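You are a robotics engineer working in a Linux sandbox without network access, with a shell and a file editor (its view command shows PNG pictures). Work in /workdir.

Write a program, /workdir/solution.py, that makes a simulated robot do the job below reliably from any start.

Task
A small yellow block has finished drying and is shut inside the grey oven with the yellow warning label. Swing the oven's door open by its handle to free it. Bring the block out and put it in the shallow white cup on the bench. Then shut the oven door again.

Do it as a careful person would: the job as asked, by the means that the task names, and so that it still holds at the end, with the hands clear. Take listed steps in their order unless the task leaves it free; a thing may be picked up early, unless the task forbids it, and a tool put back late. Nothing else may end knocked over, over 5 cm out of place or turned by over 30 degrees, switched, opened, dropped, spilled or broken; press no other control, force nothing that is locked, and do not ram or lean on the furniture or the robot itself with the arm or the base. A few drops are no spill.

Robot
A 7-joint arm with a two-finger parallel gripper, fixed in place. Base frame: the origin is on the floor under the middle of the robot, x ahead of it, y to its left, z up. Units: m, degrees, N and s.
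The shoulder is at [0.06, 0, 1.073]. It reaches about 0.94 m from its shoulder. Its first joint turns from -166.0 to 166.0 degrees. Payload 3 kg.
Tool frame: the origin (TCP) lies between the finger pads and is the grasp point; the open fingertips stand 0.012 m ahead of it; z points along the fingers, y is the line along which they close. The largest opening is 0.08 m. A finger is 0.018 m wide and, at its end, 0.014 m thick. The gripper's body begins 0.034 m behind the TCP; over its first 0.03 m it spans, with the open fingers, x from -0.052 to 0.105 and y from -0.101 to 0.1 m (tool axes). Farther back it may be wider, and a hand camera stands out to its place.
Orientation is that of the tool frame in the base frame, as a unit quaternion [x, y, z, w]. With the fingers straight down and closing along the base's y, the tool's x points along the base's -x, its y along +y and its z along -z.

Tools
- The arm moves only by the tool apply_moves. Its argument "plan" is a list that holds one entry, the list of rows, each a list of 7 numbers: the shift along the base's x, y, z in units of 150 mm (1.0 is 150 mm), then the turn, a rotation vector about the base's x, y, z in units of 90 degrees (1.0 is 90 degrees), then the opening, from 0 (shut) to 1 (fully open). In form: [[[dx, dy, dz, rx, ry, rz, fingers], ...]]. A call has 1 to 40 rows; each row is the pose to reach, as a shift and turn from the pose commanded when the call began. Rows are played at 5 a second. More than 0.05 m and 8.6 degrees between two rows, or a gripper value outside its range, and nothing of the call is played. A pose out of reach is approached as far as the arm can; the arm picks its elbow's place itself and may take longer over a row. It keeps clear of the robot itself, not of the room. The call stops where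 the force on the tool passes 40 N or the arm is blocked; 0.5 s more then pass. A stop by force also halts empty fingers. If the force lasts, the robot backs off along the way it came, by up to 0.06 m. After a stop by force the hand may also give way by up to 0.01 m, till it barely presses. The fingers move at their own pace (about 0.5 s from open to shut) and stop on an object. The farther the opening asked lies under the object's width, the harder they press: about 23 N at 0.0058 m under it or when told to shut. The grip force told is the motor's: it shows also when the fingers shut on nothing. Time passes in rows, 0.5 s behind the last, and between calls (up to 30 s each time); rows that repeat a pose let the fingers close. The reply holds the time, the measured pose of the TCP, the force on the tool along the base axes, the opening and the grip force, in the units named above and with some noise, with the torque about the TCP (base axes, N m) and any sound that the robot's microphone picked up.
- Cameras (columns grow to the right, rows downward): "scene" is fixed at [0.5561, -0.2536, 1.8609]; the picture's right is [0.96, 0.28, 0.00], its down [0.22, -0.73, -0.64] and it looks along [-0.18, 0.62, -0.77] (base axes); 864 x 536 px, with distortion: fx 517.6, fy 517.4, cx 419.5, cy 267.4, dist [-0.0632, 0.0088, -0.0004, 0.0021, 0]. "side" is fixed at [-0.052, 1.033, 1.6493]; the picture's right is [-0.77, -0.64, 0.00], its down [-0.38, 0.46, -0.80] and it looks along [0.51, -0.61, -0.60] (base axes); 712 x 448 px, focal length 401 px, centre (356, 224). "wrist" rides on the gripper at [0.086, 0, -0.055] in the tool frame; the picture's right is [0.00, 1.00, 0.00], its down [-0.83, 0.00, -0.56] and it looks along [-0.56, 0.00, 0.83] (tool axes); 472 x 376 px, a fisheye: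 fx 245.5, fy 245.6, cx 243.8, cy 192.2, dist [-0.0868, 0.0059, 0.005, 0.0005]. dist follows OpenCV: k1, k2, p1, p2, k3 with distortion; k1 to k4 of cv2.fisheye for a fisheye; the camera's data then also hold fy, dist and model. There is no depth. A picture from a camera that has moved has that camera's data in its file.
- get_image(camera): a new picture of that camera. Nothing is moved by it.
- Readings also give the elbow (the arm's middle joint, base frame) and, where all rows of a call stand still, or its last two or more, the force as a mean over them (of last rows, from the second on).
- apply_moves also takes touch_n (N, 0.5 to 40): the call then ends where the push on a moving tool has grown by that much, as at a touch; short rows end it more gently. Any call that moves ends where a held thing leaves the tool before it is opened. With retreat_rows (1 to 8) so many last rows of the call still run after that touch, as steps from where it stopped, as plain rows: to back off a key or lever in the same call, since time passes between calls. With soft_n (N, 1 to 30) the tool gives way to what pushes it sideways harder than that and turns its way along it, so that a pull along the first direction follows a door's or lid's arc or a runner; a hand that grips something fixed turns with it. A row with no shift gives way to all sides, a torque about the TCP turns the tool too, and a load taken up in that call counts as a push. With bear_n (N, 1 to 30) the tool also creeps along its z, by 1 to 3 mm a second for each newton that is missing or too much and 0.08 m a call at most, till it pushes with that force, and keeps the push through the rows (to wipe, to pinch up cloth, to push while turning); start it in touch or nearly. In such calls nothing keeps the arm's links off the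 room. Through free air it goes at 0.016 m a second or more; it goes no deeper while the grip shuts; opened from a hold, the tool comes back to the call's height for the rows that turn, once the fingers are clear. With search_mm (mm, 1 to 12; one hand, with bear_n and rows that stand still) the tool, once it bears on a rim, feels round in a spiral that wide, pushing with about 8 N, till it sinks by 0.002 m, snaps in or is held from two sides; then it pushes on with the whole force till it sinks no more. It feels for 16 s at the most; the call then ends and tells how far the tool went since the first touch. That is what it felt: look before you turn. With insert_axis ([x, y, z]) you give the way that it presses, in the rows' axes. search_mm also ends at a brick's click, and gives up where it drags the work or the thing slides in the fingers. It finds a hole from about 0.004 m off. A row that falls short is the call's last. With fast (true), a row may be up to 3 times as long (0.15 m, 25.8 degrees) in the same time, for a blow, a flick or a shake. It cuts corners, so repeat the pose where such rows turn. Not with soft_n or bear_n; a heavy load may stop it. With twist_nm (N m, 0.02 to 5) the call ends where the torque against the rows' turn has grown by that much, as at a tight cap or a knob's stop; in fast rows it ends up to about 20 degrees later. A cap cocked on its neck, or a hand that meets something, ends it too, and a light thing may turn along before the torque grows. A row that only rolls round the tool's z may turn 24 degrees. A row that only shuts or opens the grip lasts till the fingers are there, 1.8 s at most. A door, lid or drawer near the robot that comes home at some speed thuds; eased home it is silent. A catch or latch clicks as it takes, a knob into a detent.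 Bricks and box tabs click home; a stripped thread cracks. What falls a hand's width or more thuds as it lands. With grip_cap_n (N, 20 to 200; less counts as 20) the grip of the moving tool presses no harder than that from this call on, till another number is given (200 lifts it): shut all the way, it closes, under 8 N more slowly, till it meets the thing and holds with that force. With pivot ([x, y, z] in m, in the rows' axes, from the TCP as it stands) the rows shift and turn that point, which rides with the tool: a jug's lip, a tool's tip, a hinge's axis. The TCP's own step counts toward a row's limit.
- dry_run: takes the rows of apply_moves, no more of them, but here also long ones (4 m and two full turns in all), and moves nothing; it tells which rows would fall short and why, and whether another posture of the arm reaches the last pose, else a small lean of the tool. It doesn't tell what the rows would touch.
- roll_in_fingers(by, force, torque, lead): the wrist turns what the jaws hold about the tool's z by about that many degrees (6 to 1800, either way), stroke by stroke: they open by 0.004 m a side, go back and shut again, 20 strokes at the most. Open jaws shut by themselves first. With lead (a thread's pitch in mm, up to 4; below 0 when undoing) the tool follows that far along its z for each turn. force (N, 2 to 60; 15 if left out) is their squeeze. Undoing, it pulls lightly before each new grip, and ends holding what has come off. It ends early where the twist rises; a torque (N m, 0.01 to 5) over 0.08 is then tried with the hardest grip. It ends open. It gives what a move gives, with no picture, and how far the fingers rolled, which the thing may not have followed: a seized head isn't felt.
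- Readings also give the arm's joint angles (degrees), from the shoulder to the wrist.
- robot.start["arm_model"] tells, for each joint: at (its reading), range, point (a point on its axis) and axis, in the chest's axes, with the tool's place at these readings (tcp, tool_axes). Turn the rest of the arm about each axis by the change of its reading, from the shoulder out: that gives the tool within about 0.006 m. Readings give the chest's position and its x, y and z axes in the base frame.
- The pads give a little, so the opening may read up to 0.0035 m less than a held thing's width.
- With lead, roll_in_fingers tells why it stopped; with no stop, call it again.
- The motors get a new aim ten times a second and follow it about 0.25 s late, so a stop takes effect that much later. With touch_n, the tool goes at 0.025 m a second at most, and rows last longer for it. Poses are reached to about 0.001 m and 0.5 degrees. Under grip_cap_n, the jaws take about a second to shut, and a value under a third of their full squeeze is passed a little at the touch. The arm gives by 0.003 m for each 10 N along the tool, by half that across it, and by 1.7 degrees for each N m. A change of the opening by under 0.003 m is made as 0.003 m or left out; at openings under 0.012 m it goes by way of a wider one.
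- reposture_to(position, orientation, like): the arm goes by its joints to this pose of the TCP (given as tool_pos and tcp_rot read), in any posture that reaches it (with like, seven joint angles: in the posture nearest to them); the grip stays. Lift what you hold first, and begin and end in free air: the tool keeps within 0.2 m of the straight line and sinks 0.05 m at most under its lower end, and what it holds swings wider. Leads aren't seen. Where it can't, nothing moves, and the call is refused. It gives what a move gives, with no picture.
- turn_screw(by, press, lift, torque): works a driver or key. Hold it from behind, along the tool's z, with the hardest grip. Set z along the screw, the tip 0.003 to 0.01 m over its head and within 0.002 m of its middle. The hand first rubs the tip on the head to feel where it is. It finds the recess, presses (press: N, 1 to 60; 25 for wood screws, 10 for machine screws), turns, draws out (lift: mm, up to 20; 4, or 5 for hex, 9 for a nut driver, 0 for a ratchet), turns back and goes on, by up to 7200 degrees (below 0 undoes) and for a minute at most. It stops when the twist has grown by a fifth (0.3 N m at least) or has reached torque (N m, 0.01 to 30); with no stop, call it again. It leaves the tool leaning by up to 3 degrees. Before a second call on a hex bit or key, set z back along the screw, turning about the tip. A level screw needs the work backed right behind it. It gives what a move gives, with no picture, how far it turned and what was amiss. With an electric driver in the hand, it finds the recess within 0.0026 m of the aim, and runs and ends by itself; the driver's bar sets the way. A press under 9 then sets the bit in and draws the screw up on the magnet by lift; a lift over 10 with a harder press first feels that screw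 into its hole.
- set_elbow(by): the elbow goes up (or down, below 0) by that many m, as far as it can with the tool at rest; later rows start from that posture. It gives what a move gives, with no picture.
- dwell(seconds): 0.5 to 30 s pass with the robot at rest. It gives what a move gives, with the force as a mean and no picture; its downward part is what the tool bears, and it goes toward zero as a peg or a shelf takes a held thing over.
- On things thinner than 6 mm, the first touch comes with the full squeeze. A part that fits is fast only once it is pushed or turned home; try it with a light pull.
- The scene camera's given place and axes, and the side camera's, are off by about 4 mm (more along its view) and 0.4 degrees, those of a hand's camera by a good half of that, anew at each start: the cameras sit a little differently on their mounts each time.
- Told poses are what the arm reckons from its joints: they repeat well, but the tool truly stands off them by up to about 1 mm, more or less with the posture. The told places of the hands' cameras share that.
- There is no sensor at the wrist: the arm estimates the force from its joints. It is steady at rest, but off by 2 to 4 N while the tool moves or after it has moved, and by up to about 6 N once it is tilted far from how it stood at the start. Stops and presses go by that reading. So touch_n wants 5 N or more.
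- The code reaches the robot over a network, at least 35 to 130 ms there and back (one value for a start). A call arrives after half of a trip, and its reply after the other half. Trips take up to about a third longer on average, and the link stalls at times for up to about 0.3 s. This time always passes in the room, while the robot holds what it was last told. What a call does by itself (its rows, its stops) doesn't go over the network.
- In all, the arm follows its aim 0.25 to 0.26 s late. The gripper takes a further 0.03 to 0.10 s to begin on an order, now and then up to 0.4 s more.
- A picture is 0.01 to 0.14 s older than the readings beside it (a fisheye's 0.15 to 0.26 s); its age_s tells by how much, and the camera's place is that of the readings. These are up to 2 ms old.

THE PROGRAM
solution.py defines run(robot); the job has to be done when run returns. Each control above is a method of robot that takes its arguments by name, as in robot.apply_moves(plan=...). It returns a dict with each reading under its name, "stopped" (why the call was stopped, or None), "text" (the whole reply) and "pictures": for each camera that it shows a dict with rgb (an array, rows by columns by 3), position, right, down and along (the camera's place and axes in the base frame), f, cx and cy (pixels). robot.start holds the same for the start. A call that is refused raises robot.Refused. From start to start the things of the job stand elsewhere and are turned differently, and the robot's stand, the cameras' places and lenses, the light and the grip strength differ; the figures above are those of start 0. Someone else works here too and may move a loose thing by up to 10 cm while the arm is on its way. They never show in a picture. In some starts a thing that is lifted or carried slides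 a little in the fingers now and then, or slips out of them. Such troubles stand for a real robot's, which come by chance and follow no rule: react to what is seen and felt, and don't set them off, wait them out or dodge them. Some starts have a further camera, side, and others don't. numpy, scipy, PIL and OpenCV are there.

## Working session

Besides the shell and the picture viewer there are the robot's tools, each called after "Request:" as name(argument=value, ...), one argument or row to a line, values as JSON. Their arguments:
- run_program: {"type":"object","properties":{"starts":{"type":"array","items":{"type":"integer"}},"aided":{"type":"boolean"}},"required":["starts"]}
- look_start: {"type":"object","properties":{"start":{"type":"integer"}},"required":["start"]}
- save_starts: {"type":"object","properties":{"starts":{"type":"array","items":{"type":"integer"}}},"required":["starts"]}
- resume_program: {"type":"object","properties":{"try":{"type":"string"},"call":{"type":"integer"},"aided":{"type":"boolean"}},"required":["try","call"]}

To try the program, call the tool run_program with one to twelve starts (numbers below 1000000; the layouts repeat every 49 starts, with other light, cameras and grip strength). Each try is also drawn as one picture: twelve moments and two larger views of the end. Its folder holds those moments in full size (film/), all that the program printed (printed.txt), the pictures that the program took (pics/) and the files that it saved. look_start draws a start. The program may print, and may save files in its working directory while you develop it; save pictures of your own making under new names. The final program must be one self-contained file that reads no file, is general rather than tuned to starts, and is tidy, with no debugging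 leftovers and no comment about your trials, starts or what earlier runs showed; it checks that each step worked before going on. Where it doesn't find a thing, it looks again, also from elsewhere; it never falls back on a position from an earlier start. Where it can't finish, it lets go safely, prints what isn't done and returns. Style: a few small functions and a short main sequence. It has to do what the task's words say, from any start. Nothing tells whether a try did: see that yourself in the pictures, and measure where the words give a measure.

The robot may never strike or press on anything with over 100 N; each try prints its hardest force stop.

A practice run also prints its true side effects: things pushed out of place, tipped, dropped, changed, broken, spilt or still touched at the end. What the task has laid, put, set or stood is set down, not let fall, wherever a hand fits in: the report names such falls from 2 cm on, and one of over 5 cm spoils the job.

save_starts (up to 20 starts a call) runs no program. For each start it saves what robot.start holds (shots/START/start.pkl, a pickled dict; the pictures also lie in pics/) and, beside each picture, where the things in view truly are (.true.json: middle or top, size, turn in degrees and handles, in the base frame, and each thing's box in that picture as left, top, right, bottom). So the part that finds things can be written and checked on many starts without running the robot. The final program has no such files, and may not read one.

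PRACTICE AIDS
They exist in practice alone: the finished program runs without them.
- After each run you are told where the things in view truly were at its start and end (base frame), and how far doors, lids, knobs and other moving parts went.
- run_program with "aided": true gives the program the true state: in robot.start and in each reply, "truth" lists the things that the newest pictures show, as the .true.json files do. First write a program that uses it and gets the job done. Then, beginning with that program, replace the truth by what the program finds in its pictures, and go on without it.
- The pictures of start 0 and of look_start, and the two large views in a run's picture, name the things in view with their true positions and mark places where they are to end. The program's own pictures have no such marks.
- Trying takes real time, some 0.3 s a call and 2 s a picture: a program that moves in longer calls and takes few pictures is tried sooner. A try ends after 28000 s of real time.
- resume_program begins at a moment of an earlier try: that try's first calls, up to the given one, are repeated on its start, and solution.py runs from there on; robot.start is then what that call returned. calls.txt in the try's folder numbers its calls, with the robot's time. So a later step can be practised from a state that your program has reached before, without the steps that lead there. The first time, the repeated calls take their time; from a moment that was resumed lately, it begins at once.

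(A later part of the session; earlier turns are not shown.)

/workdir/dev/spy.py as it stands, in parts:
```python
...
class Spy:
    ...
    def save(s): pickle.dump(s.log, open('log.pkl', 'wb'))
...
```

View /workdir/runs/059_start393/film.png

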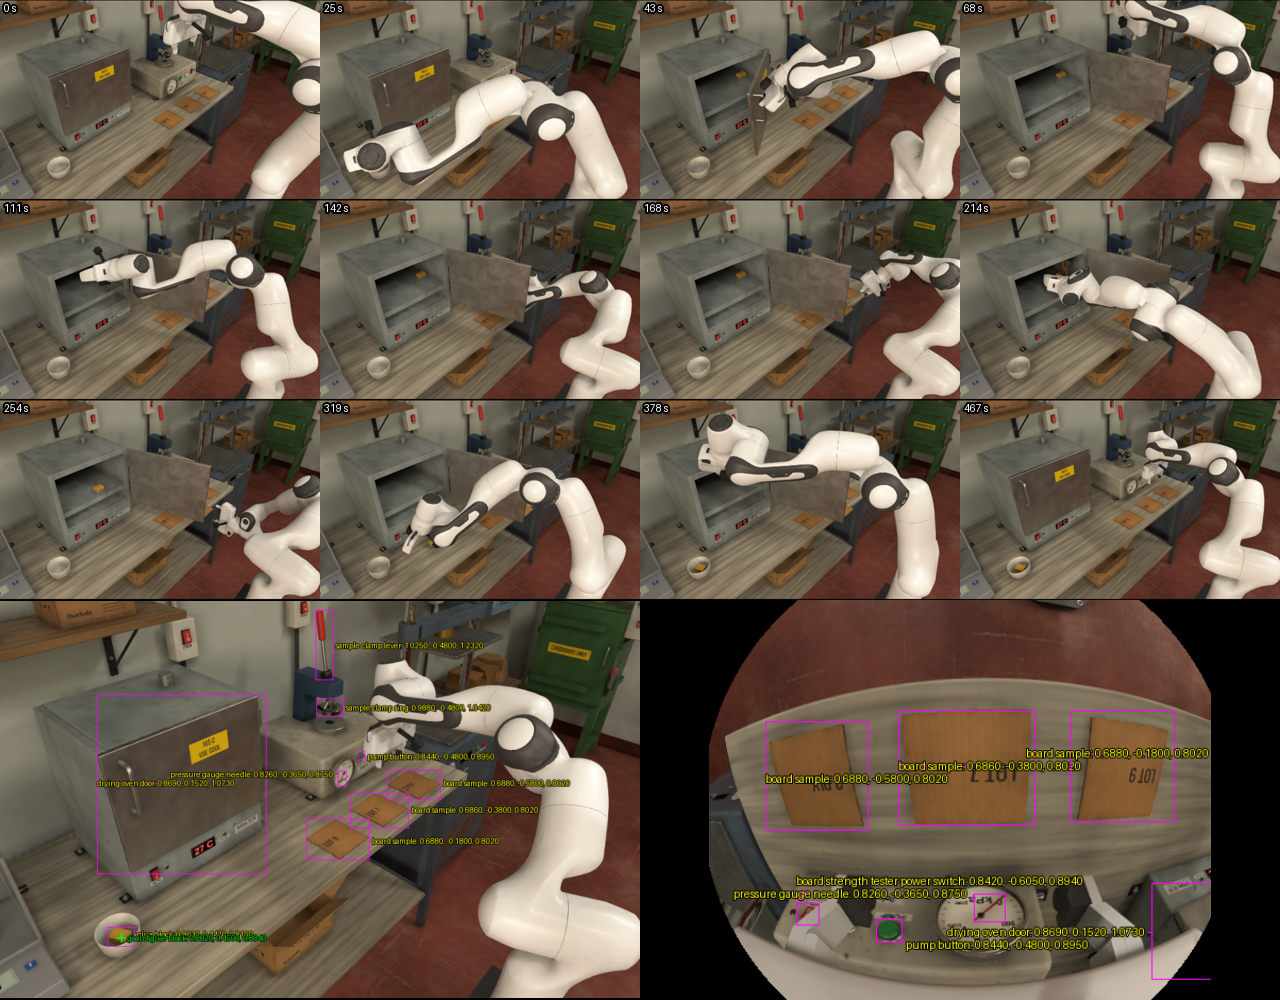

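View /workdir/runs/059_start385/film.png

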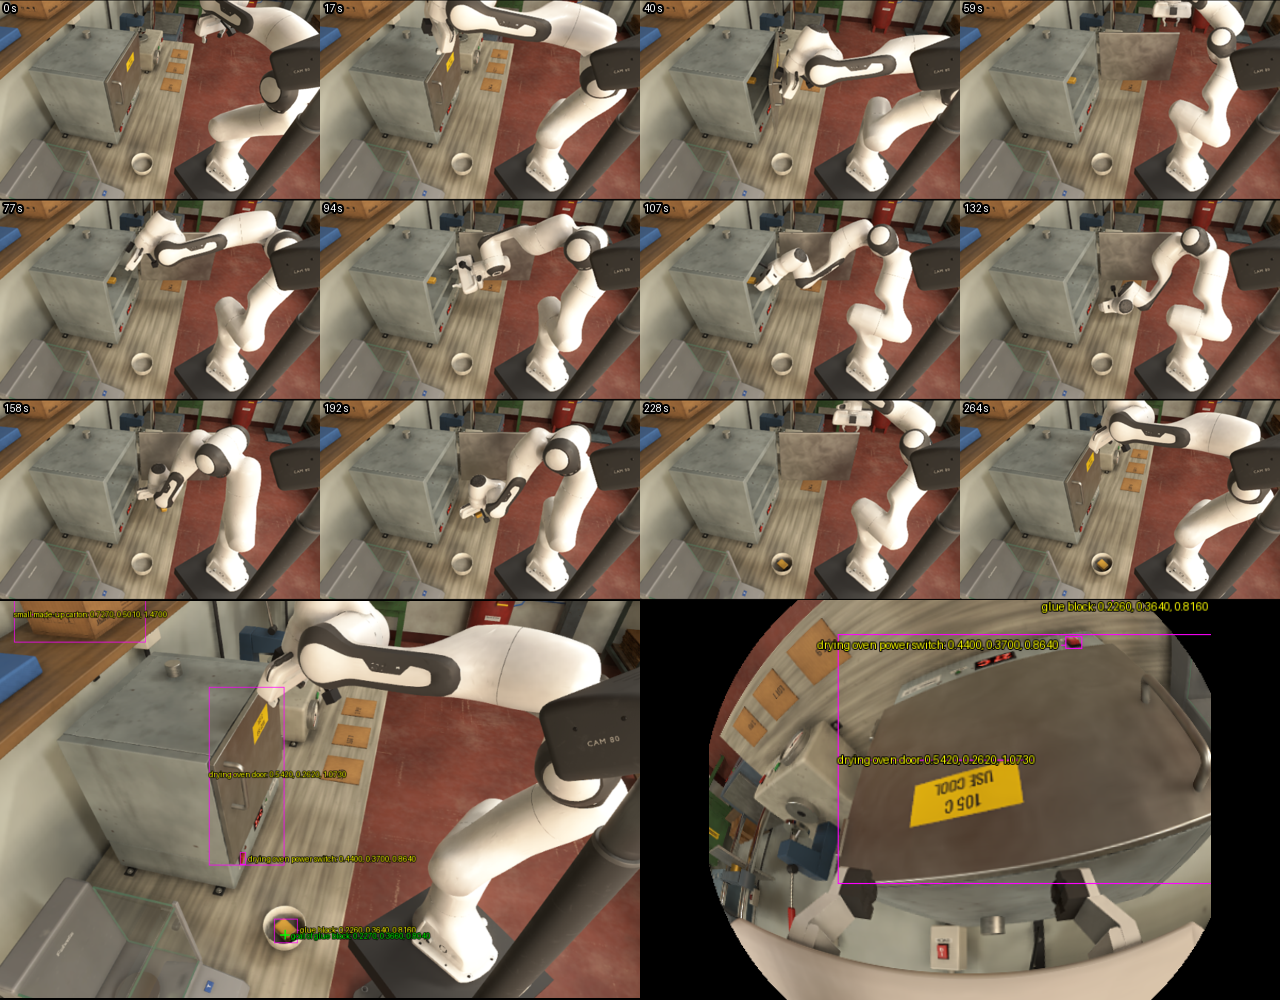

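Request:
run_program(
  starts=[397,398,399,400,401,402,403,404,405,406,407,408],
)

```text
start 397: the program ran to its end; ended at 428 s after 207 calls; force stops 0; side effects: none; picture: runs/060_start397/film.png
truly, at the start (base frame, m): drying oven door middle [0.869, 0.202, 1.073], turned to 0.0 degrees (shut 0.0, open 110.0); glue cup top [0.648, 0.496, 0.804], turned -154.0 degrees
truly, at the end (base frame, m): drying oven door middle [0.869, 0.202, 1.073], turned to 0.0 degrees (shut 0.0, open 110.0); glue block middle [0.65, 0.491, 0.816], turned -12.0 degrees; glue cup top [0.647, 0.495, 0.804], turned -155.0 degrees; board sample middle [0.687, -0.332, 0.802], turned -90.0 degrees; pressure gauge needle middle [0.826, -0.315, 0.875], turned to -0.0 degrees (shut 0.0, open 270.0); pump button middle [0.844, -0.43, 0.895], slid to -0.0 (shut 0.0, open 0.003); gauge zero button middle [0.844, -0.49, 0.895], slid to -0.0 (shut 0.0, open 0.003); board sample middle [0.688, -0.53, 0.802], turned -90.0 degrees; board sample middle [0.688, -0.13, 0.802], turned -90.0 degrees; board strength tester power switch middle [0.843, -0.555, 0.894], turned to -12.0 degrees (shut -12.0, open 12.0); sample clamp lever middle [1.025, -0.43, 1.232], turned to 0.0 degrees (shut 0.0, open 80.0)
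truly, parts that move: drying oven door turns from 0 (shut) to 110 (open) degrees: 0 at the start, 0 to 106 on the way, 0 at the end; drying oven power switch turns from -12 (shut) to 12 (open) degrees: -12 at the start, -12 to -12 on the way, -12 at the end; sample balance side door slides from 0 (shut) to 108 (open) mm: 0 at the start, 0 to 0 on the way, 0 at the end; sample balance tare button slides from 0 (shut) to 2 (open) mm: -0 at the start, -0 to -0 on the way, -0 at the end; pressure gauge needle turns from 0 (shut) to 270 (open) degrees: -0 at the start, -0 to -0 on the way, -0 at the end; sample clamp lever turns from 0 (shut) to 80 (open) degrees: 0 at the start, 0 to 0 on the way, 0 at the end; pump button slides from 0 (shut) to 3 (open) mm: -0 at the start, -0 to -0 on the way, -0 at the end; board strength tester power switch turns from -12 (shut) to 12 (open) degrees: -12 at the start, -12 to -12 on the way, -12 at the end
The block lies in the cup and the oven is shut.

start 398: the program ran to its end; ended at 337 s after 168 calls; force stops 0; side effects: none; picture: runs/060_start398/film.png
truly, at the start (base frame, m): drying oven door middle [0.33, 0.687, 1.073], turned to 0.0 degrees (shut 0.0, open 110.0); glue cup top [-0.004, 0.751, 0.804], turned 155.0 degrees
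truly, at the end (base frame, m): drying oven door middle [0.33, 0.687, 1.073], turned to -0.0 degrees (shut 0.0, open 110.0); glue block middle [-0.001, 0.755, 0.821], turned -28.0 degrees; glue cup top [-0.004, 0.751, 0.804], turned 155.0 degrees; small made-up carton front flap middle [0.462, 0.873, 1.554], turned to 100.0 degrees (shut 0.0, open 150.0); small made-up carton middle [0.515, 0.925, 1.47], turned -45.0 degrees; drying oven power switch middle [0.228, 0.794, 0.864], turned to -12.0 degrees (shut -12.0, open 12.0)
truly, parts that move: drying oven door turns from 0 (shut) to 110 (open) degrees: 0 at the start, 0 to 105.4 on the way, -0 at the end; small made-up carton front flap turns from 0 (shut) to 150 (open) degrees: 100 at the start, 100 to 100 on the way, 100 at the end; small made-up carton right flap turns from 0 (shut) to 150 (open) degrees: 100 at the start, 100 to 100 on the way, 100 at the end; small made-up carton left flap turns from 0 (shut) to 150 (open) degrees: 100 at the start, 100 to 100 on the way, 100 at the end; small made-up carton back flap turns from 0 (shut) to 150 (open) degrees: 100 at the start, 100 to 100 on the way, 100 at the end; drying oven power switch turns from -12 (shut) to 12 (open) degrees: -12 at the start, -12 to -12 on the way, -12 at the end; sample balance side door slides from 0 (shut) to 108 (open) mm: 0 at the start, 0 to 0 on the way, 0 at the end; sample balance tare button slides from 0 (shut) to 2 (open) mm: -0 at the start, -0 to -0 on the way, -0 at the end
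Trouble with the block: the block is not where it was
Trouble with the block: the arm was stopped on its way: stopped in row 6: the held thing left the tool; the commanded pose is now the measured one
The block has slipped from the fingers.
Trouble with the block: the arm was stopped on its way: stopped in row 8: the held thing left the tool; the commanded pose is now the measured one
The block has slipped from the fingers.
The block lies in the cup and the oven is shut.

start 399: the program ran to its end; ended at 267 s after 131 calls; force stops 0; side effects: none; picture: runs/060_start399/film.png
truly, at the start (base frame, m): drying oven door middle [0.683, 0.404, 1.073], turned to 0.0 degrees (shut 0.0, open 110.0); glue cup top [0.37, 0.421, 0.804], turned -44.0 degrees
truly, at the end (base frame, m): drying oven door middle [0.683, 0.404, 1.073], turned to -0.0 degrees (shut 0.0, open 110.0); glue block middle [0.367, 0.417, 0.816], turned 53.0 degrees; glue cup top [0.37, 0.421, 0.804], turned -44.0 degrees; small made-up carton middle [0.868, 0.642, 1.47], turned -45.0 degrees; drying oven power switch middle [0.582, 0.511, 0.864], turned to -12.0 degrees (shut -12.0, open 12.0)
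truly, parts that move: drying oven door turns from 0 (shut) to 110 (open) degrees: 0 at the start, 0 to 91.1 on the way, -0 at the end; drying oven power switch turns from -12 (shut) to 12 (open) degrees: -12 at the start, -12 to -12 on the way, -12 at the end; sample balance side door slides from 0 (shut) to 108 (open) mm: 0 at the start, 0 to 0 on the way, 0 at the end; sample balance tare button slides from 0 (shut) to 2 (open) mm: -0 at the start, -0 to -0 on the way, -0 at the end
The block lies in the cup and the oven is shut.

start 400: the program ran to its end; ended at 232 s after 125 calls; force stops 0; side effects: none; picture: runs/060_start400/film.png
truly, at the start (base frame, m): drying oven door middle [0.619, -0.048, 1.073], turned to 0.0 degrees (shut 0.0, open 110.0); glue cup top [0.56, 0.231, 0.804], turned 0.0 degrees
truly, at the end (base frame, m): drying oven door middle [0.619, -0.048, 1.073], turned to 0.0 degrees (shut 0.0, open 110.0); glue block middle [0.558, 0.234, 0.816], turned 133.0 degrees; glue cup top [0.56, 0.231, 0.804], turned 0.0 degrees; small made-up carton front flap middle [0.844, -0.01, 1.554], turned to 100.0 degrees (shut 0.0, open 150.0); small made-up carton middle [0.918, -0.01, 1.47], turned -90.0 degrees; drying oven power switch middle [0.623, 0.1, 0.864], turned to -12.0 degrees (shut -12.0, open 12.0)
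truly, parts that move: drying oven door turns from 0 (shut) to 110 (open) degrees: 0 at the start, 0 to 105.1 on the way, 0 at the end; small made-up carton front flap turns from 0 (shut) to 150 (open) degrees: 100 at the start, 100 to 100 on the way, 100 at the end; drying oven power switch turns from -12 (shut) to 12 (open) degrees: -12 at the start, -12 to -12 on the way, -12 at the end; small made-up carton right flap turns from 0 (shut) to 150 (open) degrees: 100 at the start, 100 to 100 on the way, 100 at the end; sample balance side door slides from 0 (shut) to 108 (open) mm: 0 at the start, 0 to 0 on the way, 0 at the end; sample balance tare button slides from 0 (shut) to 2 (open) mm: -0 at the start, -0 to -0 on the way, -0 at the end; sample clamp lever turns from 0 (shut) to 80 (open) degrees: 0 at the start, 0 to 0 on the way, 0 at the end; small made-up carton left flap turns from 0 (shut) to 150 (open) degrees: 100 at the start, 100 to 100 on the way, 100 at the end
The block lies in the cup and the oven is shut.

start 401: the program ran to its end; ended at 243 s after 126 calls; force stops 0; side effects: none; picture: runs/060_start401/film.png
truly, at the start (base frame, m): drying oven door middle [0.613, 0.262, 1.073], turned to 0.0 degrees (shut 0.0, open 110.0); glue cup top [0.288, 0.482, 0.804], turned 50.0 degrees
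truly, at the end (base frame, m): drying oven door middle [0.613, 0.262, 1.073], turned to -0.0 degrees (shut 0.0, open 110.0); glue block middle [0.289, 0.481, 0.816], turned 136.0 degrees; glue cup top [0.288, 0.482, 0.804], turned 50.0 degrees; small made-up carton front flap middle [0.745, 0.448, 1.554], turned to 100.0 degrees (shut 0.0, open 150.0); small made-up carton middle [0.798, 0.501, 1.47], turned -45.0 degrees; drying oven power switch middle [0.511, 0.37, 0.864], turned to -12.0 degrees (shut -12.0, open 12.0)
truly, parts that move: drying oven door turns from 0 (shut) to 110 (open) degrees: 0 at the start, 0 to 91.7 on the way, -0 at the end; small made-up carton front flap turns from 0 (shut) to 150 (open) degrees: 100 at the start, 100 to 100 on the way, 100 at the end; drying oven power switch turns from -12 (shut) to 12 (open) degrees: -12 at the start, -12 to -12 on the way, -12 at the end; sample balance side door slides from 0 (shut) to 108 (open) mm: 0 at the start, 0 to 0 on the way, 0 at the end; sample balance tare button slides from 0 (shut) to 2 (open) mm: -0 at the start, -0 to -0 on the way, -0 at the end
The block lies in the cup and the oven is shut.

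start 402: the program ran to its end; ended at 244 s after 128 calls; force stops 0; side effects: none; picture: runs/060_start402/film.png
truly, at the start (base frame, m): drying oven door middle [0.669, -0.098, 1.073], turned to 0.0 degrees (shut 0.0, open 110.0); glue cup top [0.454, 0.104, 0.804], turned -33.0 degrees
truly, at the end (base frame, m): drying oven door middle [0.669, -0.098, 1.073], turned to -0.0 degrees (shut 0.0, open 110.0); glue block middle [0.458, 0.105, 0.816], turned -86.0 degrees; glue cup top [0.455, 0.104, 0.804], turned -33.0 degrees; small made-up carton front flap middle [0.894, -0.06, 1.554], turned to 100.0 degrees (shut 0.0, open 150.0); small made-up carton middle [0.968, -0.06, 1.47], turned -90.0 degrees; drying oven power switch middle [0.673, 0.05, 0.864], turned to -12.0 degrees (shut -12.0, open 12.0)
truly, parts that move: drying oven door turns from 0 (shut) to 110 (open) degrees: 0 at the start, 0 to 105.2 on the way, -0 at the end; small made-up carton front flap turns from 0 (shut) to 150 (open) degrees: 100 at the start, 100 to 100 on the way, 100 at the end; drying oven power switch turns from -12 (shut) to 12 (open) degrees: -12 at the start, -12 to -12 on the way, -12 at the end; small made-up carton right flap turns from 0 (shut) to 150 (open) degrees: 100 at the start, 100 to 100 on the way, 100 at the end; small made-up carton left flap turns from 0 (shut) to 150 (open) degrees: 100 at the start, 100 to 100 on the way, 100 at the end; sample balance side door slides from 0 (shut) to 108 (open) mm: 0 at the start, 0 to 0 on the way, 0 at the end; sample balance tare button slides from 0 (shut) to 2 (open) mm: -0 at the start, -0 to -0 on the way, -0 at the end; sample clamp lever turns from 0 (shut) to 80 (open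) degrees: 0 at the start, 0 to 0 on the way, 0 at the end
The block lies in the cup and the oven is shut.

start 403: the program ran to its end; ended at 1679 s after 805 calls; force stops 0; side effects: sample was pushed out of place; picture: runs/060_start403/film.png
truly, at the start (base frame, m): drying oven door middle [0.869, 0.202, 1.073], turned to 0.0 degrees (shut 0.0, open 110.0); glue cup top [0.74, 0.425, 0.804], turned -79.0 degrees
truly, at the end (base frame, m): drying oven door middle [0.655, -0.059, 1.073], turned to 104.9 degrees (shut 0.0, open 110.0); glue cup top [0.74, 0.425, 0.804], turned -79.0 degrees; pressure gauge needle middle [0.826, -0.315, 0.875], turned to -0.0 degrees (shut 0.0, open 270.0); board sample middle [0.714, -0.335, 0.804], turned -69.0 degrees; pump button middle [0.844, -0.43, 0.895], slid to -0.0 (shut 0.0, open 0.003); board sample middle [0.688, -0.13, 0.802], turned -90.0 degrees; board sample middle [0.689, -0.466, 0.802], turned -90.0 degrees; gauge zero button middle [0.844, -0.49, 0.895], slid to -0.0 (shut 0.0, open 0.003); board strength tester power switch middle [0.842, -0.555, 0.894], turned to -12.0 degrees (shut -12.0, open 12.0); sample clamp lever middle [1.025, -0.43, 1.232], turned to 0.0 degrees (shut 0.0, open 80.0)
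truly, parts that move: drying oven door turns from 0 (shut) to 110 (open) degrees: 0 at the start, 0 to 104.9 on the way, 104.9 at the end; drying oven power switch turns from -12 (shut) to 12 (open) degrees: -12 at the start, -12 to -12 on the way, -12 at the end; sample balance side door slides from 0 (shut) to 108 (open) mm: 0 at the start, 0 to 0 on the way, 0 at the end; sample balance tare button slides from 0 (shut) to 2 (open) mm: -0 at the start, -0 to -0 on the way, -0 at the end; pressure gauge needle turns from 0 (shut) to 270 (open) degrees: -0 at the start, -0 to -0 on the way, -0 at the end; pump button slides from 0 (shut) to 3 (open) mm: -0 at the start, -0 to -0 on the way, -0 at the end; small made-up carton left flap turns from 0 (shut) to 150 (open) degrees: 100 at the start, 100 to 100 on the way, 100 at the end; sample clamp lever turns from 0 (shut) to 80 (open) degrees: 0 at the start, 0 to 0 on the way, 0 at the end
Trouble with the block: the arm was stopped on its way: the held thing left the tool; the commanded pose is now the measured one
Trouble with the block: the cardboard sample is nowhere to be seen
Trouble with the block: the cardboard sample is nowhere to be seen
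Trouble with the block: the cardboard sample is nowhere to be seen
Trouble with the block: the cardboard sample is nowhere to be seen
Trouble with the block: the cardboard sample is nowhere to be seen
Trouble with the block: the cardboard sample is nowhere to be seen
Trouble with the block: the cardboard sample is nowhere to be seen
Trouble with the block: the cardboard sample is nowhere to be seen
Trouble with the block: the cardboard sample is nowhere to be seen
Trouble with the block: the cardboard sample is nowhere to be seen
Trouble with the block: the cardboard sample is nowhere to be seen
Not done: put the block into the cup, shut the door (the block has not been seen in the cup).
Trouble with the cardboard sample: the cardboard sample is nowhere to be seen
Trouble with the cardboard sample: the cardboard sample is nowhere to be seen
Trouble with the cardboard sample: the cardboard sample is nowhere to be seen
Trouble with the cardboard sample: the cardboard sample is nowhere to be seen
Trouble with the cardboard sample: the cardboard sample is nowhere to be seen
Trouble with the cardboard sample: the cardboard sample is nowhere to be seen
Trouble with the cardboard sample: the cardboard sample is nowhere to be seen
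Trouble with the cardboard sample: the cardboard sample is nowhere to be seen
Trouble with the cardboard sample: the cardboard sample is nowhere to be seen
Trouble with the cardboard sample: the cardboard sample is nowhere to be seen
Trouble with the cardboard sample: the cardboard sample is nowhere to be seen
Trouble with the cardboard sample: the cardboard sample is nowhere to be seen
Not done: put the cardboard sample back (it does not lie as it did).

start 404: the program ran to its end; ended at 1660 s after 810 calls; force stops 0; side effects: sample tipped; sample on the floor; sample was pushed out of place; picture: runs/060_start404/film.png
truly, at the start (base frame, m): drying oven door middle [0.819, 0.152, 1.073], turned to 0.0 degrees (shut 0.0, open 110.0); glue cup top [0.63, 0.514, 0.804], turned -11.0 degrees
truly, at the end (base frame, m): drying oven door middle [0.605, -0.107, 1.073], turned to 104.5 degrees (shut 0.0, open 110.0); glue block middle [1.067, 0.214, 1.032], turned 172.0 degrees; glue cup top [0.63, 0.514, 0.804], turned -11.0 degrees; pressure gauge needle middle [0.776, -0.365, 0.875], turned to -0.0 degrees (shut 0.0, open 270.0); pump button middle [0.794, -0.48, 0.895], slid to -0.0 (shut 0.0, open 0.003); board sample middle [0.638, -0.18, 0.802], turned -90.0 degrees; gauge zero button middle [0.794, -0.54, 0.895], slid to -0.0 (shut 0.0, open 0.003); sample clamp ring middle [0.938, -0.48, 1.042], slid to 0.0 (shut 0.0, open 0.042); board sample middle [0.638, -0.58, 0.802], turned -90.0 degrees; board strength tester power switch middle [0.793, -0.605, 0.894], turned to -12.0 degrees (shut -12.0, open 12.0); sample clamp lever middle [0.975, -0.48, 1.232], turned to 0.0 degrees (shut 0.0, open 80.0)
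truly, parts that move: drying oven door turns from 0 (shut) to 110 (open) degrees: 0 at the start, 0 to 104.5 on the way, 104.5 at the end; small made-up carton front flap turns from 0 (shut) to 150 (open) degrees: 100 at the start, 100 to 100 on the way, 100 at the end; drying oven power switch turns from -12 (shut) to 12 (open) degrees: -12 at the start, -12 to -12 on the way, -12 at the end; sample balance side door slides from 0 (shut) to 108 (open) mm: 0 at the start, 0 to 0 on the way, 0 at the end; sample balance tare button slides from 0 (shut) to 2 (open) mm: -0 at the start, -0 to -0 on the way, -0 at the end; sample clamp lever turns from 0 (shut) to 80 (open) degrees: 0 at the start, 0 to 0 on the way, 0 at the end; sample clamp ring slides from 0 (shut) to 42 (open) mm: 0 at the start, 0 to 0 on the way, 0 at the end; pump button slides from 0 (shut) to 3 (open) mm: -0 at the start, -0 to -0 on the way, -0 at the end
Trouble with the block: the arm was stopped on its way: the held thing left the tool; the commanded pose is now the measured one
Trouble with the block: the cardboard sample is nowhere to be seen
Trouble with the block: the cardboard sample is nowhere to be seen
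Trouble with the block: the cardboard sample is nowhere to be seen
Trouble with the block: the cardboard sample is nowhere to be seen
Trouble with the block: the cardboard sample is nowhere to be seen
Trouble with the block: the cardboard sample is nowhere to be seen
Trouble with the block: the cardboard sample is nowhere to be seen
Trouble with the block: the cardboard sample is nowhere to be seen
Trouble with the block: the cardboard sample is nowhere to be seen
Trouble with the block: the cardboard sample is nowhere to be seen
Trouble with the block: the cardboard sample is nowhere to be seen
Not done: put the block into the cup, shut the door (the block has not been seen in the cup).
Trouble with the cardboard sample: the cardboard sample is nowhere to be seen
Trouble with the cardboard sample: the cardboard sample is nowhere to be seen
Trouble with the cardboard sample: the cardboard sample is nowhere to be seen
Trouble with the cardboard sample: the cardboard sample is nowhere to be seen
Trouble with the cardboard sample: the cardboard sample is nowhere to be seen
Trouble with the cardboard sample: the cardboard sample is nowhere to be seen
Trouble with the cardboard sample: the cardboard sample is nowhere to be seen
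Trouble with the cardboard sample: the cardboard sample is nowhere to be seen
Trouble with the cardboard sample: the cardboard sample is nowhere to be seen
Trouble with the cardboard sample: the cardboard sample is nowhere to be seen
Trouble with the cardboard sample: the cardboard sample is nowhere to be seen
Trouble with the cardboard sample: the cardboard sample is nowhere to be seen
Not done: put the cardboard sample back (it does not lie as it did).

start 405: the program ran to its end; ended at 262 s after 127 calls; force stops 0; side effects: none; picture: runs/060_start405/film.png
truly, at the start (base frame, m): drying oven door middle [0.819, 0.102, 1.073], turned to 0.0 degrees (shut 0.0, open 110.0); glue cup top [0.605, 0.444, 0.804], turned 143.0 degrees
truly, at the end (base frame, m): drying oven door middle [0.819, 0.102, 1.073], turned to 0.0 degrees (shut 0.0, open 110.0); glue block middle [0.605, 0.441, 0.816], turned 119.0 degrees; glue cup top [0.605, 0.444, 0.804], turned 143.0 degrees; small made-up carton front flap middle [1.044, 0.14, 1.554], turned to 100.0 degrees (shut 0.0, open 150.0); small made-up carton middle [1.118, 0.14, 1.47], turned -90.0 degrees; drying oven power switch middle [0.823, 0.25, 0.864], turned to -12.0 degrees (shut -12.0, open 12.0)
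truly, parts that move: drying oven door turns from 0 (shut) to 110 (open) degrees: 0 at the start, 0 to 105.2 on the way, 0 at the end; small made-up carton front flap turns from 0 (shut) to 150 (open) degrees: 100 at the start, 100 to 100 on the way, 100 at the end; drying oven power switch turns from -12 (shut) to 12 (open) degrees: -12 at the start, -12 to -12 on the way, -12 at the end; sample balance side door slides from 0 (shut) to 108 (open) mm: 0 at the start, 0 to 0 on the way, 0 at the end; sample balance tare button slides from 0 (shut) to 2 (open) mm: -0 at the start, -0 to -0 on the way, -0 at the end; sample clamp lever turns from 0 (shut) to 80 (open) degrees: 0 at the start, 0 to 0 on the way, 0 at the end; small made-up carton left flap turns from 0 (shut) to 150 (open) degrees: 100 at the start, 100 to 100 on the way, 100 at the end
The block lies in the cup and the oven is shut.

start 406: the program ran to its end; ended at 229 s after 124 calls; force stops 0; side effects: none; picture: runs/060_start406/film.png
truly, at the start (base frame, m): drying oven door middle [0.613, 0.262, 1.073], turned to 0.0 degrees (shut 0.0, open 110.0); glue cup top [0.013, 0.559, 0.804], turned -60.0 degrees; small made-up carton middle [0.798, 0.501, 1.47], turned -45.0 degrees
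truly, at the end (base frame, m): drying oven door middle [0.613, 0.262, 1.073], turned to 0.0 degrees (shut 0.0, open 110.0); glue block middle [0.01, 0.558, 0.816], turned -98.0 degrees; glue cup top [0.012, 0.559, 0.804], turned -61.0 degrees; small made-up carton middle [0.798, 0.501, 1.47], turned -45.0 degrees; drying oven power switch middle [0.511, 0.37, 0.864], turned to -12.0 degrees (shut -12.0, open 12.0)
truly, parts that move: drying oven door turns from 0 (shut) to 110 (open) degrees: 0 at the start, 0 to 93 on the way, 0 at the end; drying oven power switch turns from -12 (shut) to 12 (open) degrees: -12 at the start, -12 to -12 on the way, -12 at the end; sample balance side door slides from 0 (shut) to 108 (open) mm: 0 at the start, 0 to 0 on the way, 0 at the end; sample balance tare button slides from 0 (shut) to 2 (open) mm: -0 at the start, -0 to -0 on the way, -0 at the end; meter switch turns from -12 (shut) to 12 (open) degrees: -12 at the start, -12 to -12 on the way, -12 at the end
The block lies in the cup and the oven is shut.

start 407: the program ran to its end; ended at 264 s after 133 calls; force stops 0; side effects: none; picture: runs/060_start407/film.png
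truly, at the start (base frame, m): drying oven door middle [0.769, 0.152, 1.073], turned to 0.0 degrees (shut 0.0, open 110.0); glue cup top [0.567, 0.446, 0.804], turned -115.0 degrees
truly, at the end (base frame, m): drying oven door middle [0.769, 0.152, 1.073], turned to -0.0 degrees (shut 0.0, open 110.0); glue block middle [0.564, 0.441, 0.816], turned -18.0 degrees; glue cup top [0.565, 0.444, 0.804], turned -113.0 degrees; small made-up carton front flap middle [0.994, 0.19, 1.554], turned to 100.0 degrees (shut 0.0, open 150.0); small made-up carton middle [1.068, 0.19, 1.47], turned -90.0 degrees; drying oven power switch middle [0.773, 0.3, 0.864], turned to -12.0 degrees (shut -12.0, open 12.0)
truly, parts that move: drying oven door turns from 0 (shut) to 110 (open) degrees: 0 at the start, 0 to 104.7 on the way, -0 at the end; small made-up carton front flap turns from 0 (shut) to 150 (open) degrees: 100 at the start, 100 to 100 on the way, 100 at the end; drying oven power switch turns from -12 (shut) to 12 (open) degrees: -12 at the start, -12 to -12 on the way, -12 at the end; sample balance side door slides from 0 (shut) to 108 (open) mm: 0 at the start, 0 to 0 on the way, 0 at the end; sample balance tare button slides from 0 (shut) to 2 (open) mm: -0 at the start, -0 to -0 on the way, -0 at the end; sample clamp lever turns from 0 (shut) to 80 (open) degrees: 0 at the start, 0 to 0 on the way, 0 at the end
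The block lies in the cup and the oven is shut.

start 408: the program ran to its end; ended at 219 s after 113 calls; force stops 0; side effects: none; picture: runs/060_start408/film.png
truly, at the start (base frame, m): drying oven door middle [0.436, 0.722, 1.073], turned to 0.0 degrees (shut 0.0, open 110.0); glue cup top [0.216, 0.785, 0.804], turned -32.0 degrees
truly, at the end (base frame, m): drying oven door middle [0.436, 0.722, 1.073], turned to 0.0 degrees (shut 0.0, open 110.0); glue block middle [0.213, 0.789, 0.816], turned -105.0 degrees; glue cup top [0.216, 0.785, 0.804], turned -32.0 degrees; small made-up carton front flap middle [0.568, 0.908, 1.554], turned to 100.0 degrees (shut 0.0, open 150.0); small made-up carton middle [0.621, 0.96, 1.47], turned -45.0 degrees; drying oven power switch middle [0.334, 0.829, 0.864], turned to -12.0 degrees (shut -12.0, open 12.0)
truly, parts that move: drying oven door turns from 0 (shut) to 110 (open) degrees: 0 at the start, 0 to 104.5 on the way, 0 at the end; small made-up carton front flap turns from 0 (shut) to 150 (open) degrees: 100 at the start, 100 to 100 on the way, 100 at the end; drying oven power switch turns from -12 (shut) to 12 (open) degrees: -12 at the start, -12 to -12 on the way, -12 at the end; sample balance side door slides from 0 (shut) to 108 (open) mm: 0 at the start, 0 to 0 on the way, 0 at the end; sample balance tare button slides from 0 (shut) to 2 (open) mm: -0 at the start, -0 to -0 on the way, -0 at the end; small made-up carton left flap turns from 0 (shut) to 150 (open) degrees: 100 at the start, 100 to 100 on the way, 100 at the end; pressure gauge needle turns from 0 (shut) to 270 (open) degrees: -0 at the start, -0 to -0 on the way, -0 at the end; small made-up carton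 right flap turns from 0 (shut) to 150 (open) degrees: 100 at the start, 100 to 100 on the way, 100 at the end
The block lies in the cup and the oven is shut.
```

View /workdir/runs/060_start403/film.png

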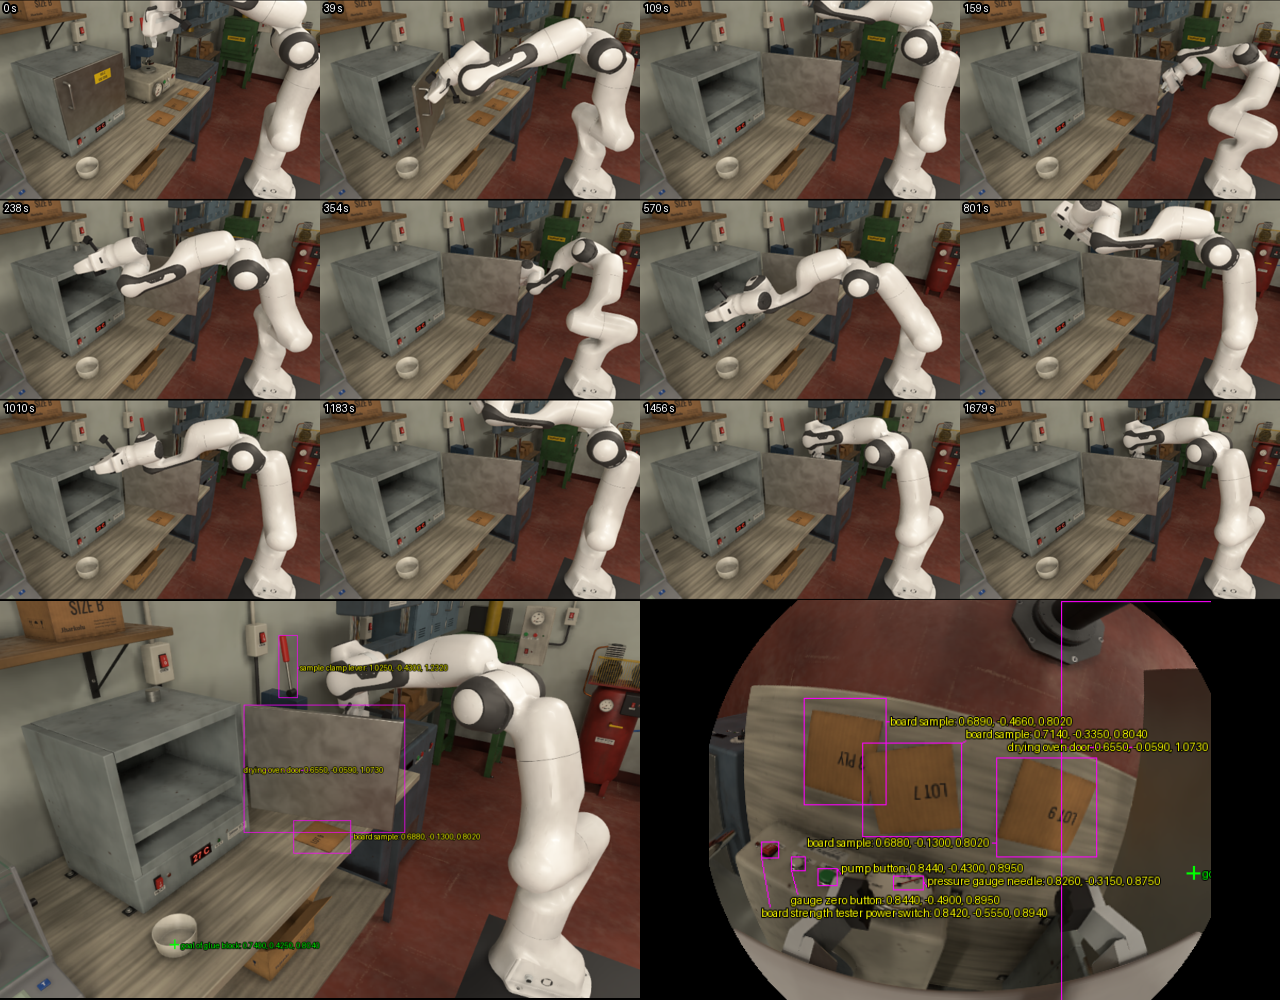

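View /workdir/runs/060_start404/film.png

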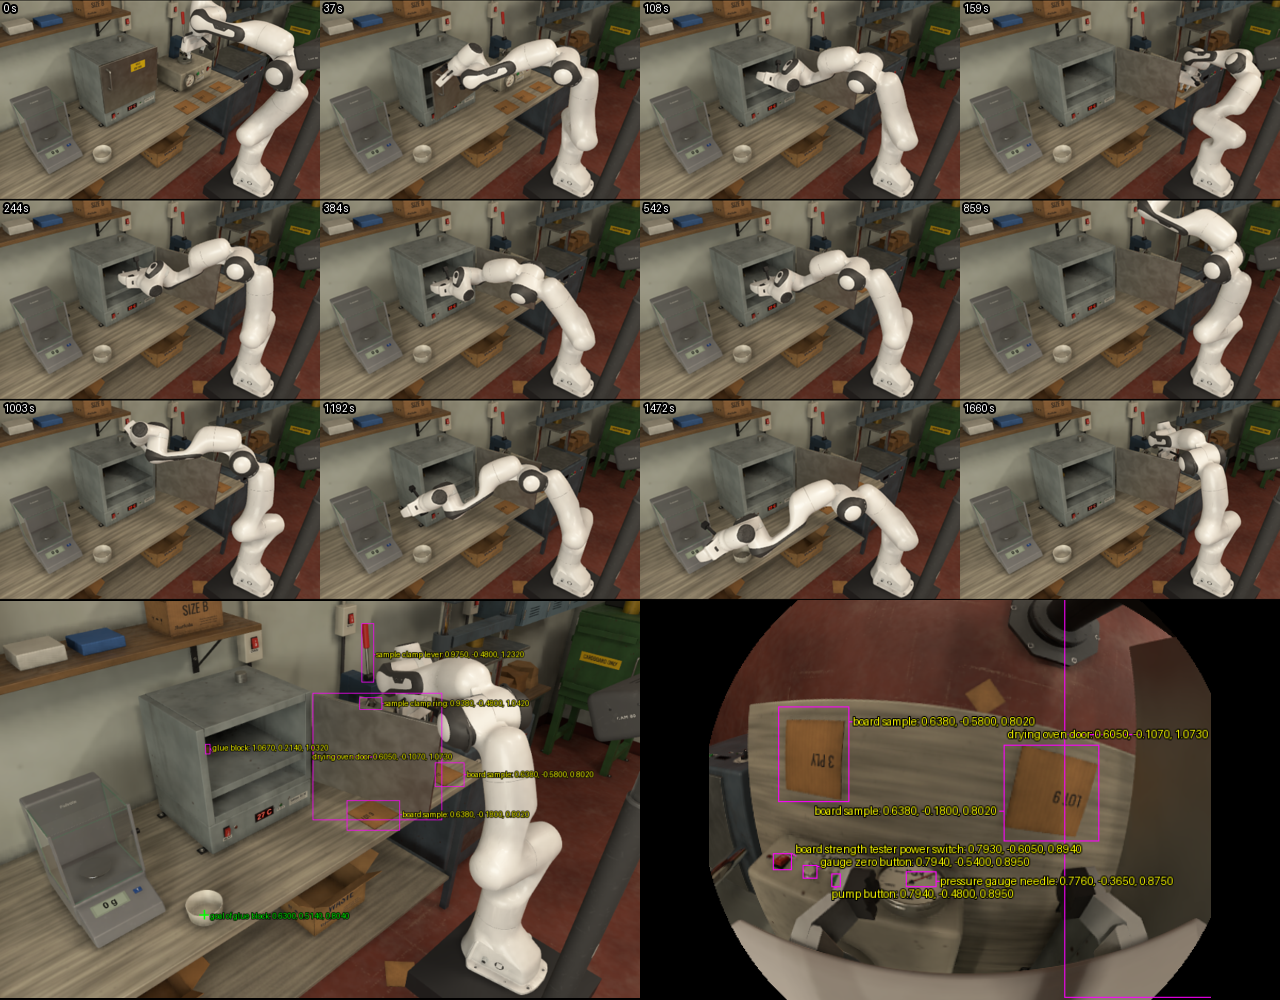

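```bash
cd /workdir; ls runs/060_start403 | head; ls runs/060_start403/pics | head -40; sed -n 50,110p runs/060_start403/calls.txt | cut -c1-100 | tr '\n' ';'; echo; echo; sed -n 50,130p runs/060_start404/calls.txt | cut -c1-100 | tr '\n' ';'
```

```text
calls.txt
film
film.png
pics
printed.txt
solution.py
000_scene.json
000_scene.png
000_side.json
000_side.png
000_wrist.json
000_wrist.png
005_wrist.json
005_wrist.png
010_wrist.json
010_wrist.png
015_wrist.json
015_wrist.png
044_wrist.json
044_wrist.png
049_wrist.json
049_wrist.png
054_wrist.json
054_wrist.png
065_wrist.json
065_wrist.png
082_wrist.json
082_wrist.png
119_wrist.json
119_wrist.png
126_wrist.json
126_wrist.png
132_wrist.json
132_wrist.png
136_wrist.json
136_wrist.png
141_wrist.json
141_wrist.png
145_wrist.json
145_wrist.png
150_wrist.json
150_wrist.png
155_wrist.json
155_wrist.png
163_wrist.json
163_wrist.png
50 115.9 s get_image;51 119.5 s apply_moves;52 123.9 s reposture_to;53 126.2 s reposture_to;54 127.5 s reposture_to;55 130.8 s apply_moves;56 132.6 s apply_moves;57 141.4 s apply_moves;58 143.6 s apply_moves;59 145.3 s apply_moves;60 148.5 s reposture_to;61 149.8 s reposture_to;62 151.1 s reposture_to;63 151.2 s get_image;64 153.8 s apply_moves;65 157.2 s reposture_to;66 158.6 s reposture_to;67 160.0 s reposture_to;68 161.4 s reposture_to;69 162.9 s reposture_to;70 164.3 s reposture_to;71 167.3 s apply_moves;72 168.8 s apply_moves;73 172.6 s apply_moves;74 177.2 s reposture_to;75 181.2 s reposture_to;76 182.2 s reposture_to;77 183.4 s reposture_to;78 186.4 s apply_moves;79 188.7 s apply_moves;80 191.3 s apply_moves;81 192.2 s apply_moves;82 193.6 s apply_moves;83 195.8 s apply_moves;84 197.5 s apply_moves;85 201.3 s reposture_to;86 203.0 s reposture_to;87 204.7 s reposture_to;88 206.5 s reposture_to;89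 208.3 s reposture_to;90 209.9 s reposture_to;91 211.7 s reposture_to;92 213.3 s reposture_to;93 215.0 s reposture_to;94 215.1 s get_image;95 238.0 s reposture_to;96 239.3 s reposture_to;97 241.6 s reposture_to;98 243.0 s reposture_to;99 245.6 s reposture_to;100 245.8 s get_image;101 250.4 s reposture_to;102 252.0 s reposture_to;103 254.2 s reposture_to;104 255.6 s reposture_to;105 255.7 s get_image;106 259.6 s reposture_to;107 261.6 s reposture_to;108 262.8 s reposture_to;109 262.9 s get_image;110 267.3 s reposture_to;

50 116.0 s reposture_to;51 117.7 s reposture_to;52 117.8 s get_image;53 120.6 s apply_moves;54 124.3 s reposture_to;55 125.6 s reposture_to;56 127.2 s reposture_to;57 130.6 s apply_moves;58 132.2 s apply_moves;59 140.7 s apply_moves;60 143.7 s apply_moves;61 145.4 s apply_moves;62 148.7 s reposture_to;63 149.9 s reposture_to;64 151.9 s reposture_to;65 152.0 s get_image;66 155.5 s apply_moves;67 158.9 s reposture_to;68 160.2 s reposture_to;69 161.6 s reposture_to;70 162.9 s reposture_to;71 164.3 s reposture_to;72 165.7 s reposture_to;73 168.7 s apply_moves;74 170.1 s apply_moves;75 173.9 s apply_moves;76 178.5 s reposture_to;77 180.1 s reposture_to;78 184.5 s reposture_to;79 185.8 s reposture_to;80 187.1 s reposture_to;81 188.7 s reposture_to;82 192.0 s apply_moves;83 194.2 s apply_moves;84 196.7 s apply_moves;85 197.5 s apply_moves;86 198.9 s apply_moves;87 200.9 s apply_moves;88 202.3 s apply_moves;89 206.4 s reposture_to;90 208.8 s reposture_to;91 211.2 s reposture_to;92 212.9 s reposture_to;93 214.5 s reposture_to;94 216.3 s reposture_to;95 217.9 s reposture_to;96 219.6 s reposture_to;97 222.1 s reposture_to;98 222.2 s get_image;99 244.4 s reposture_to;100 245.9 s reposture_to;101 247.6 s reposture_to;102 250.0 s reposture_to;103 251.4 s reposture_to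;104 252.9 s reposture_to;105 253.0 s get_image;106 256.5 s reposture_to;107 258.8 s reposture_to;108 260.2 s reposture_to;109 261.5 s reposture_to;110 263.5 s reposture_to;111 263.6 s get_image;112 267.6 s reposture_to;113 268.9 s reposture_to;114 270.1 s reposture_to;115 270.2 s get_image;116 273.7 s reposture_to;117 275.0 s reposture_to;118 276.2 s reposture_to;119 276.4 s get_image;120 279.7 s reposture_to;121 280.7 s reposture_to;122 281.7 s reposture_to;123 281.9 s get_image;124 285.5 s reposture_to;125 287.6 s reposture_to;126 288.9 s reposture_to;127 290.4 s reposture_to;128 291.9 s reposture_to;129 292.0 s get_image;130 296.3 s reposture_to;
```

```bash
cd /workdir; python - <<'E'
from PIL import Image,ImageDraw
import glob
ims=[]
for run,n in (('060_start403',12),):
    fs=sorted(f for f in glob.glob(f'runs/{run}/pics/*_wrist.png'))[4:4+n]
    for f in fs:
        im=Image.open(f).convert('RGB');ImageDraw.Draw(im).text((5,5),f[-13:],fill='white');ims.append(im)
W,H=ims[0].size
o=Image.new('RGB',(W*4,H*3))
for i,im in enumerate(ims):o.paste(im,(i%4*W,i//4*H))
o.save('dev/t.png')
E
cat runs/060_start403/pics/065_wrist.json; ls runs/060_start403/film
```

```text
{"position": [0.5939, -0.3132, 1.0659], "right": [0.2155, 0.9765, 0.0042], "down": [0.8914, -0.1985, 0.4073], "along": [0.3986, -0.0841, -0.9132], "f": 245.5, "cx": 243.8, "cy": 192.2, "fy": 245.6, "dist": [-0.0868, 0.0059, 0.005, 0.0005], "model": "fisheye", "age_s": 0.227}00_0s.png
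01_39s.png
02_109s.png
03_159s.png
04_238s.png
05_354s.png
06_570s.png
07_801s.png
08_1010s.png
09_1183s.png
10_1456s.png
11_1679s.png
```

View /workdir/dev/t.png

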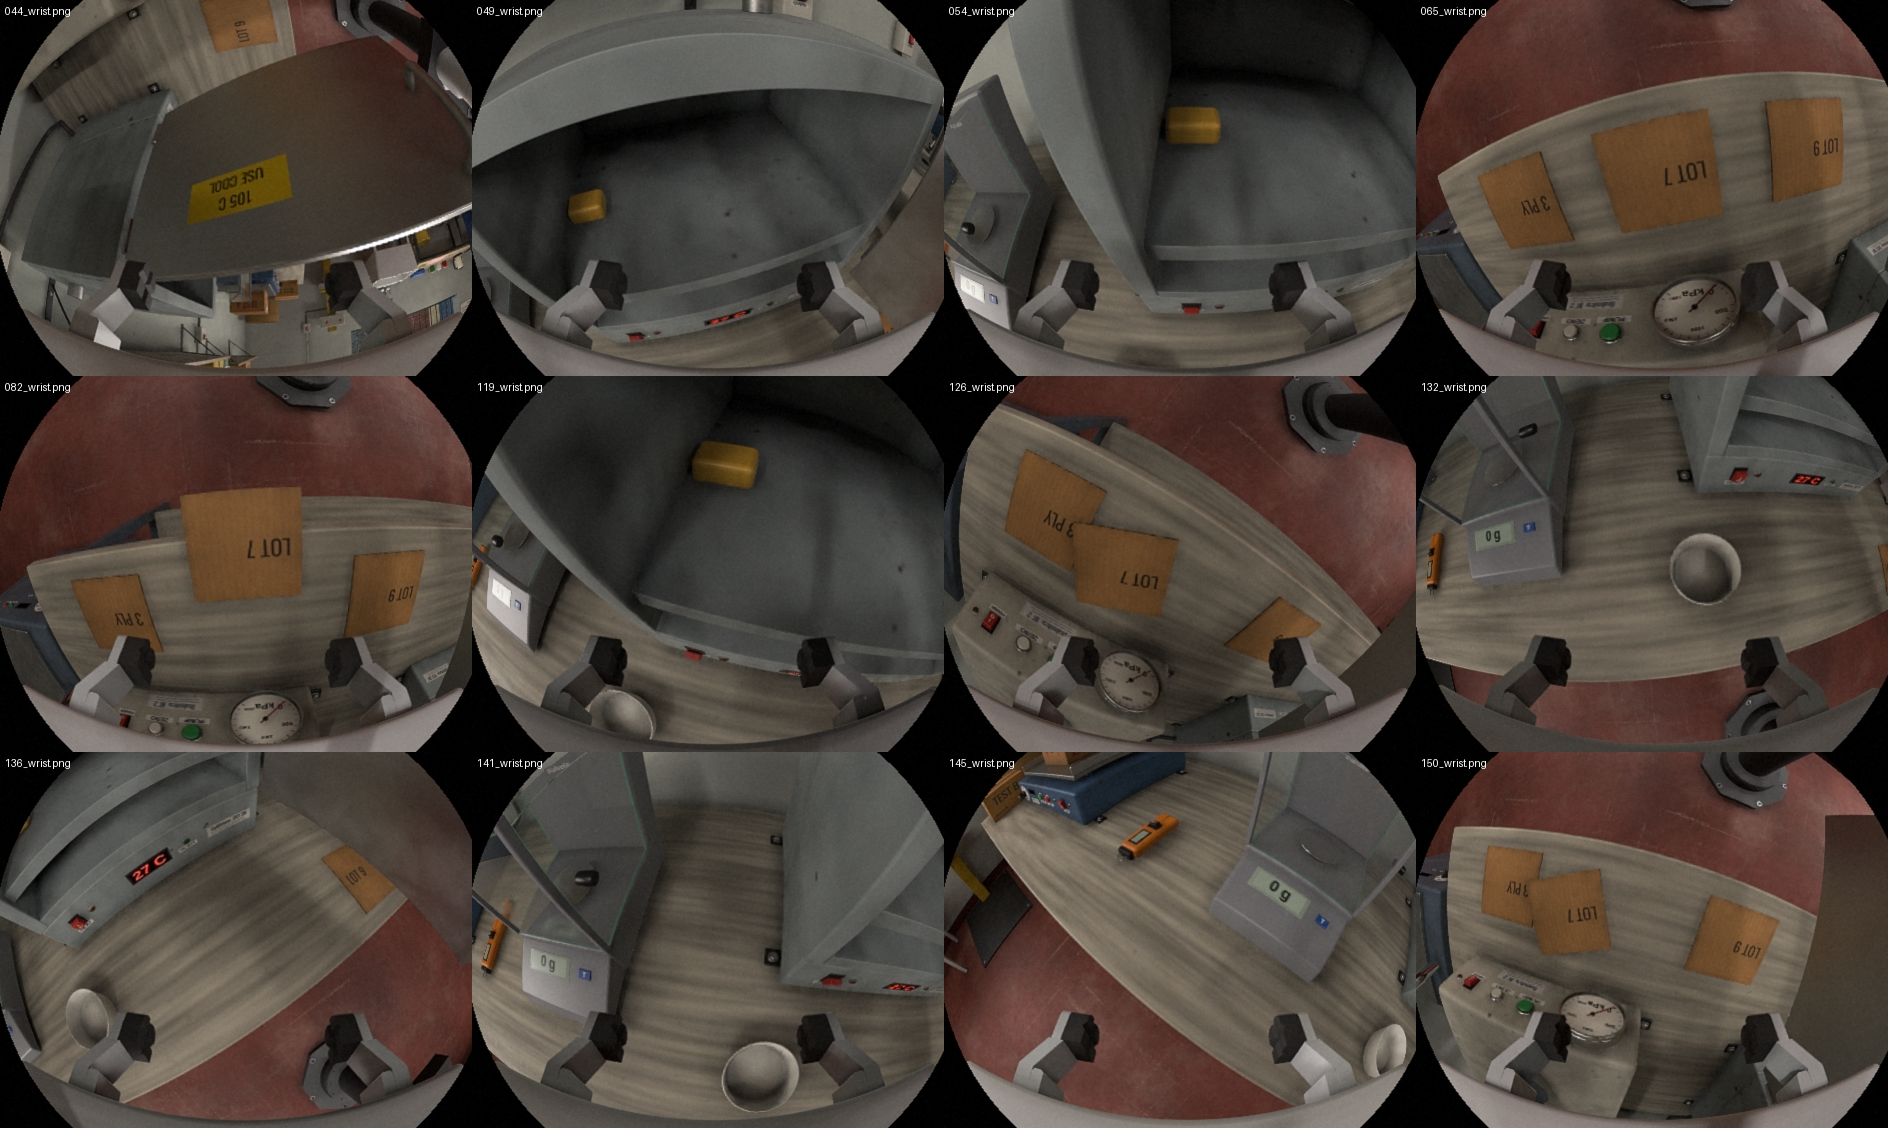

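```bash
cd /workdir; cat > solution.py <<'E'
def run(robot):
    s = robot.start
    print({k: s.get(k) for k in ("time", "tool_pos", "tcp_rot", "gripper_width", "stopped", "joint angles", "ft_force")})
    for c in ("scene", "side", "wrist"):
        try: robot.get_image(camera=c)
        except robot.Refused: pass
E
```

```text
(no output)
```

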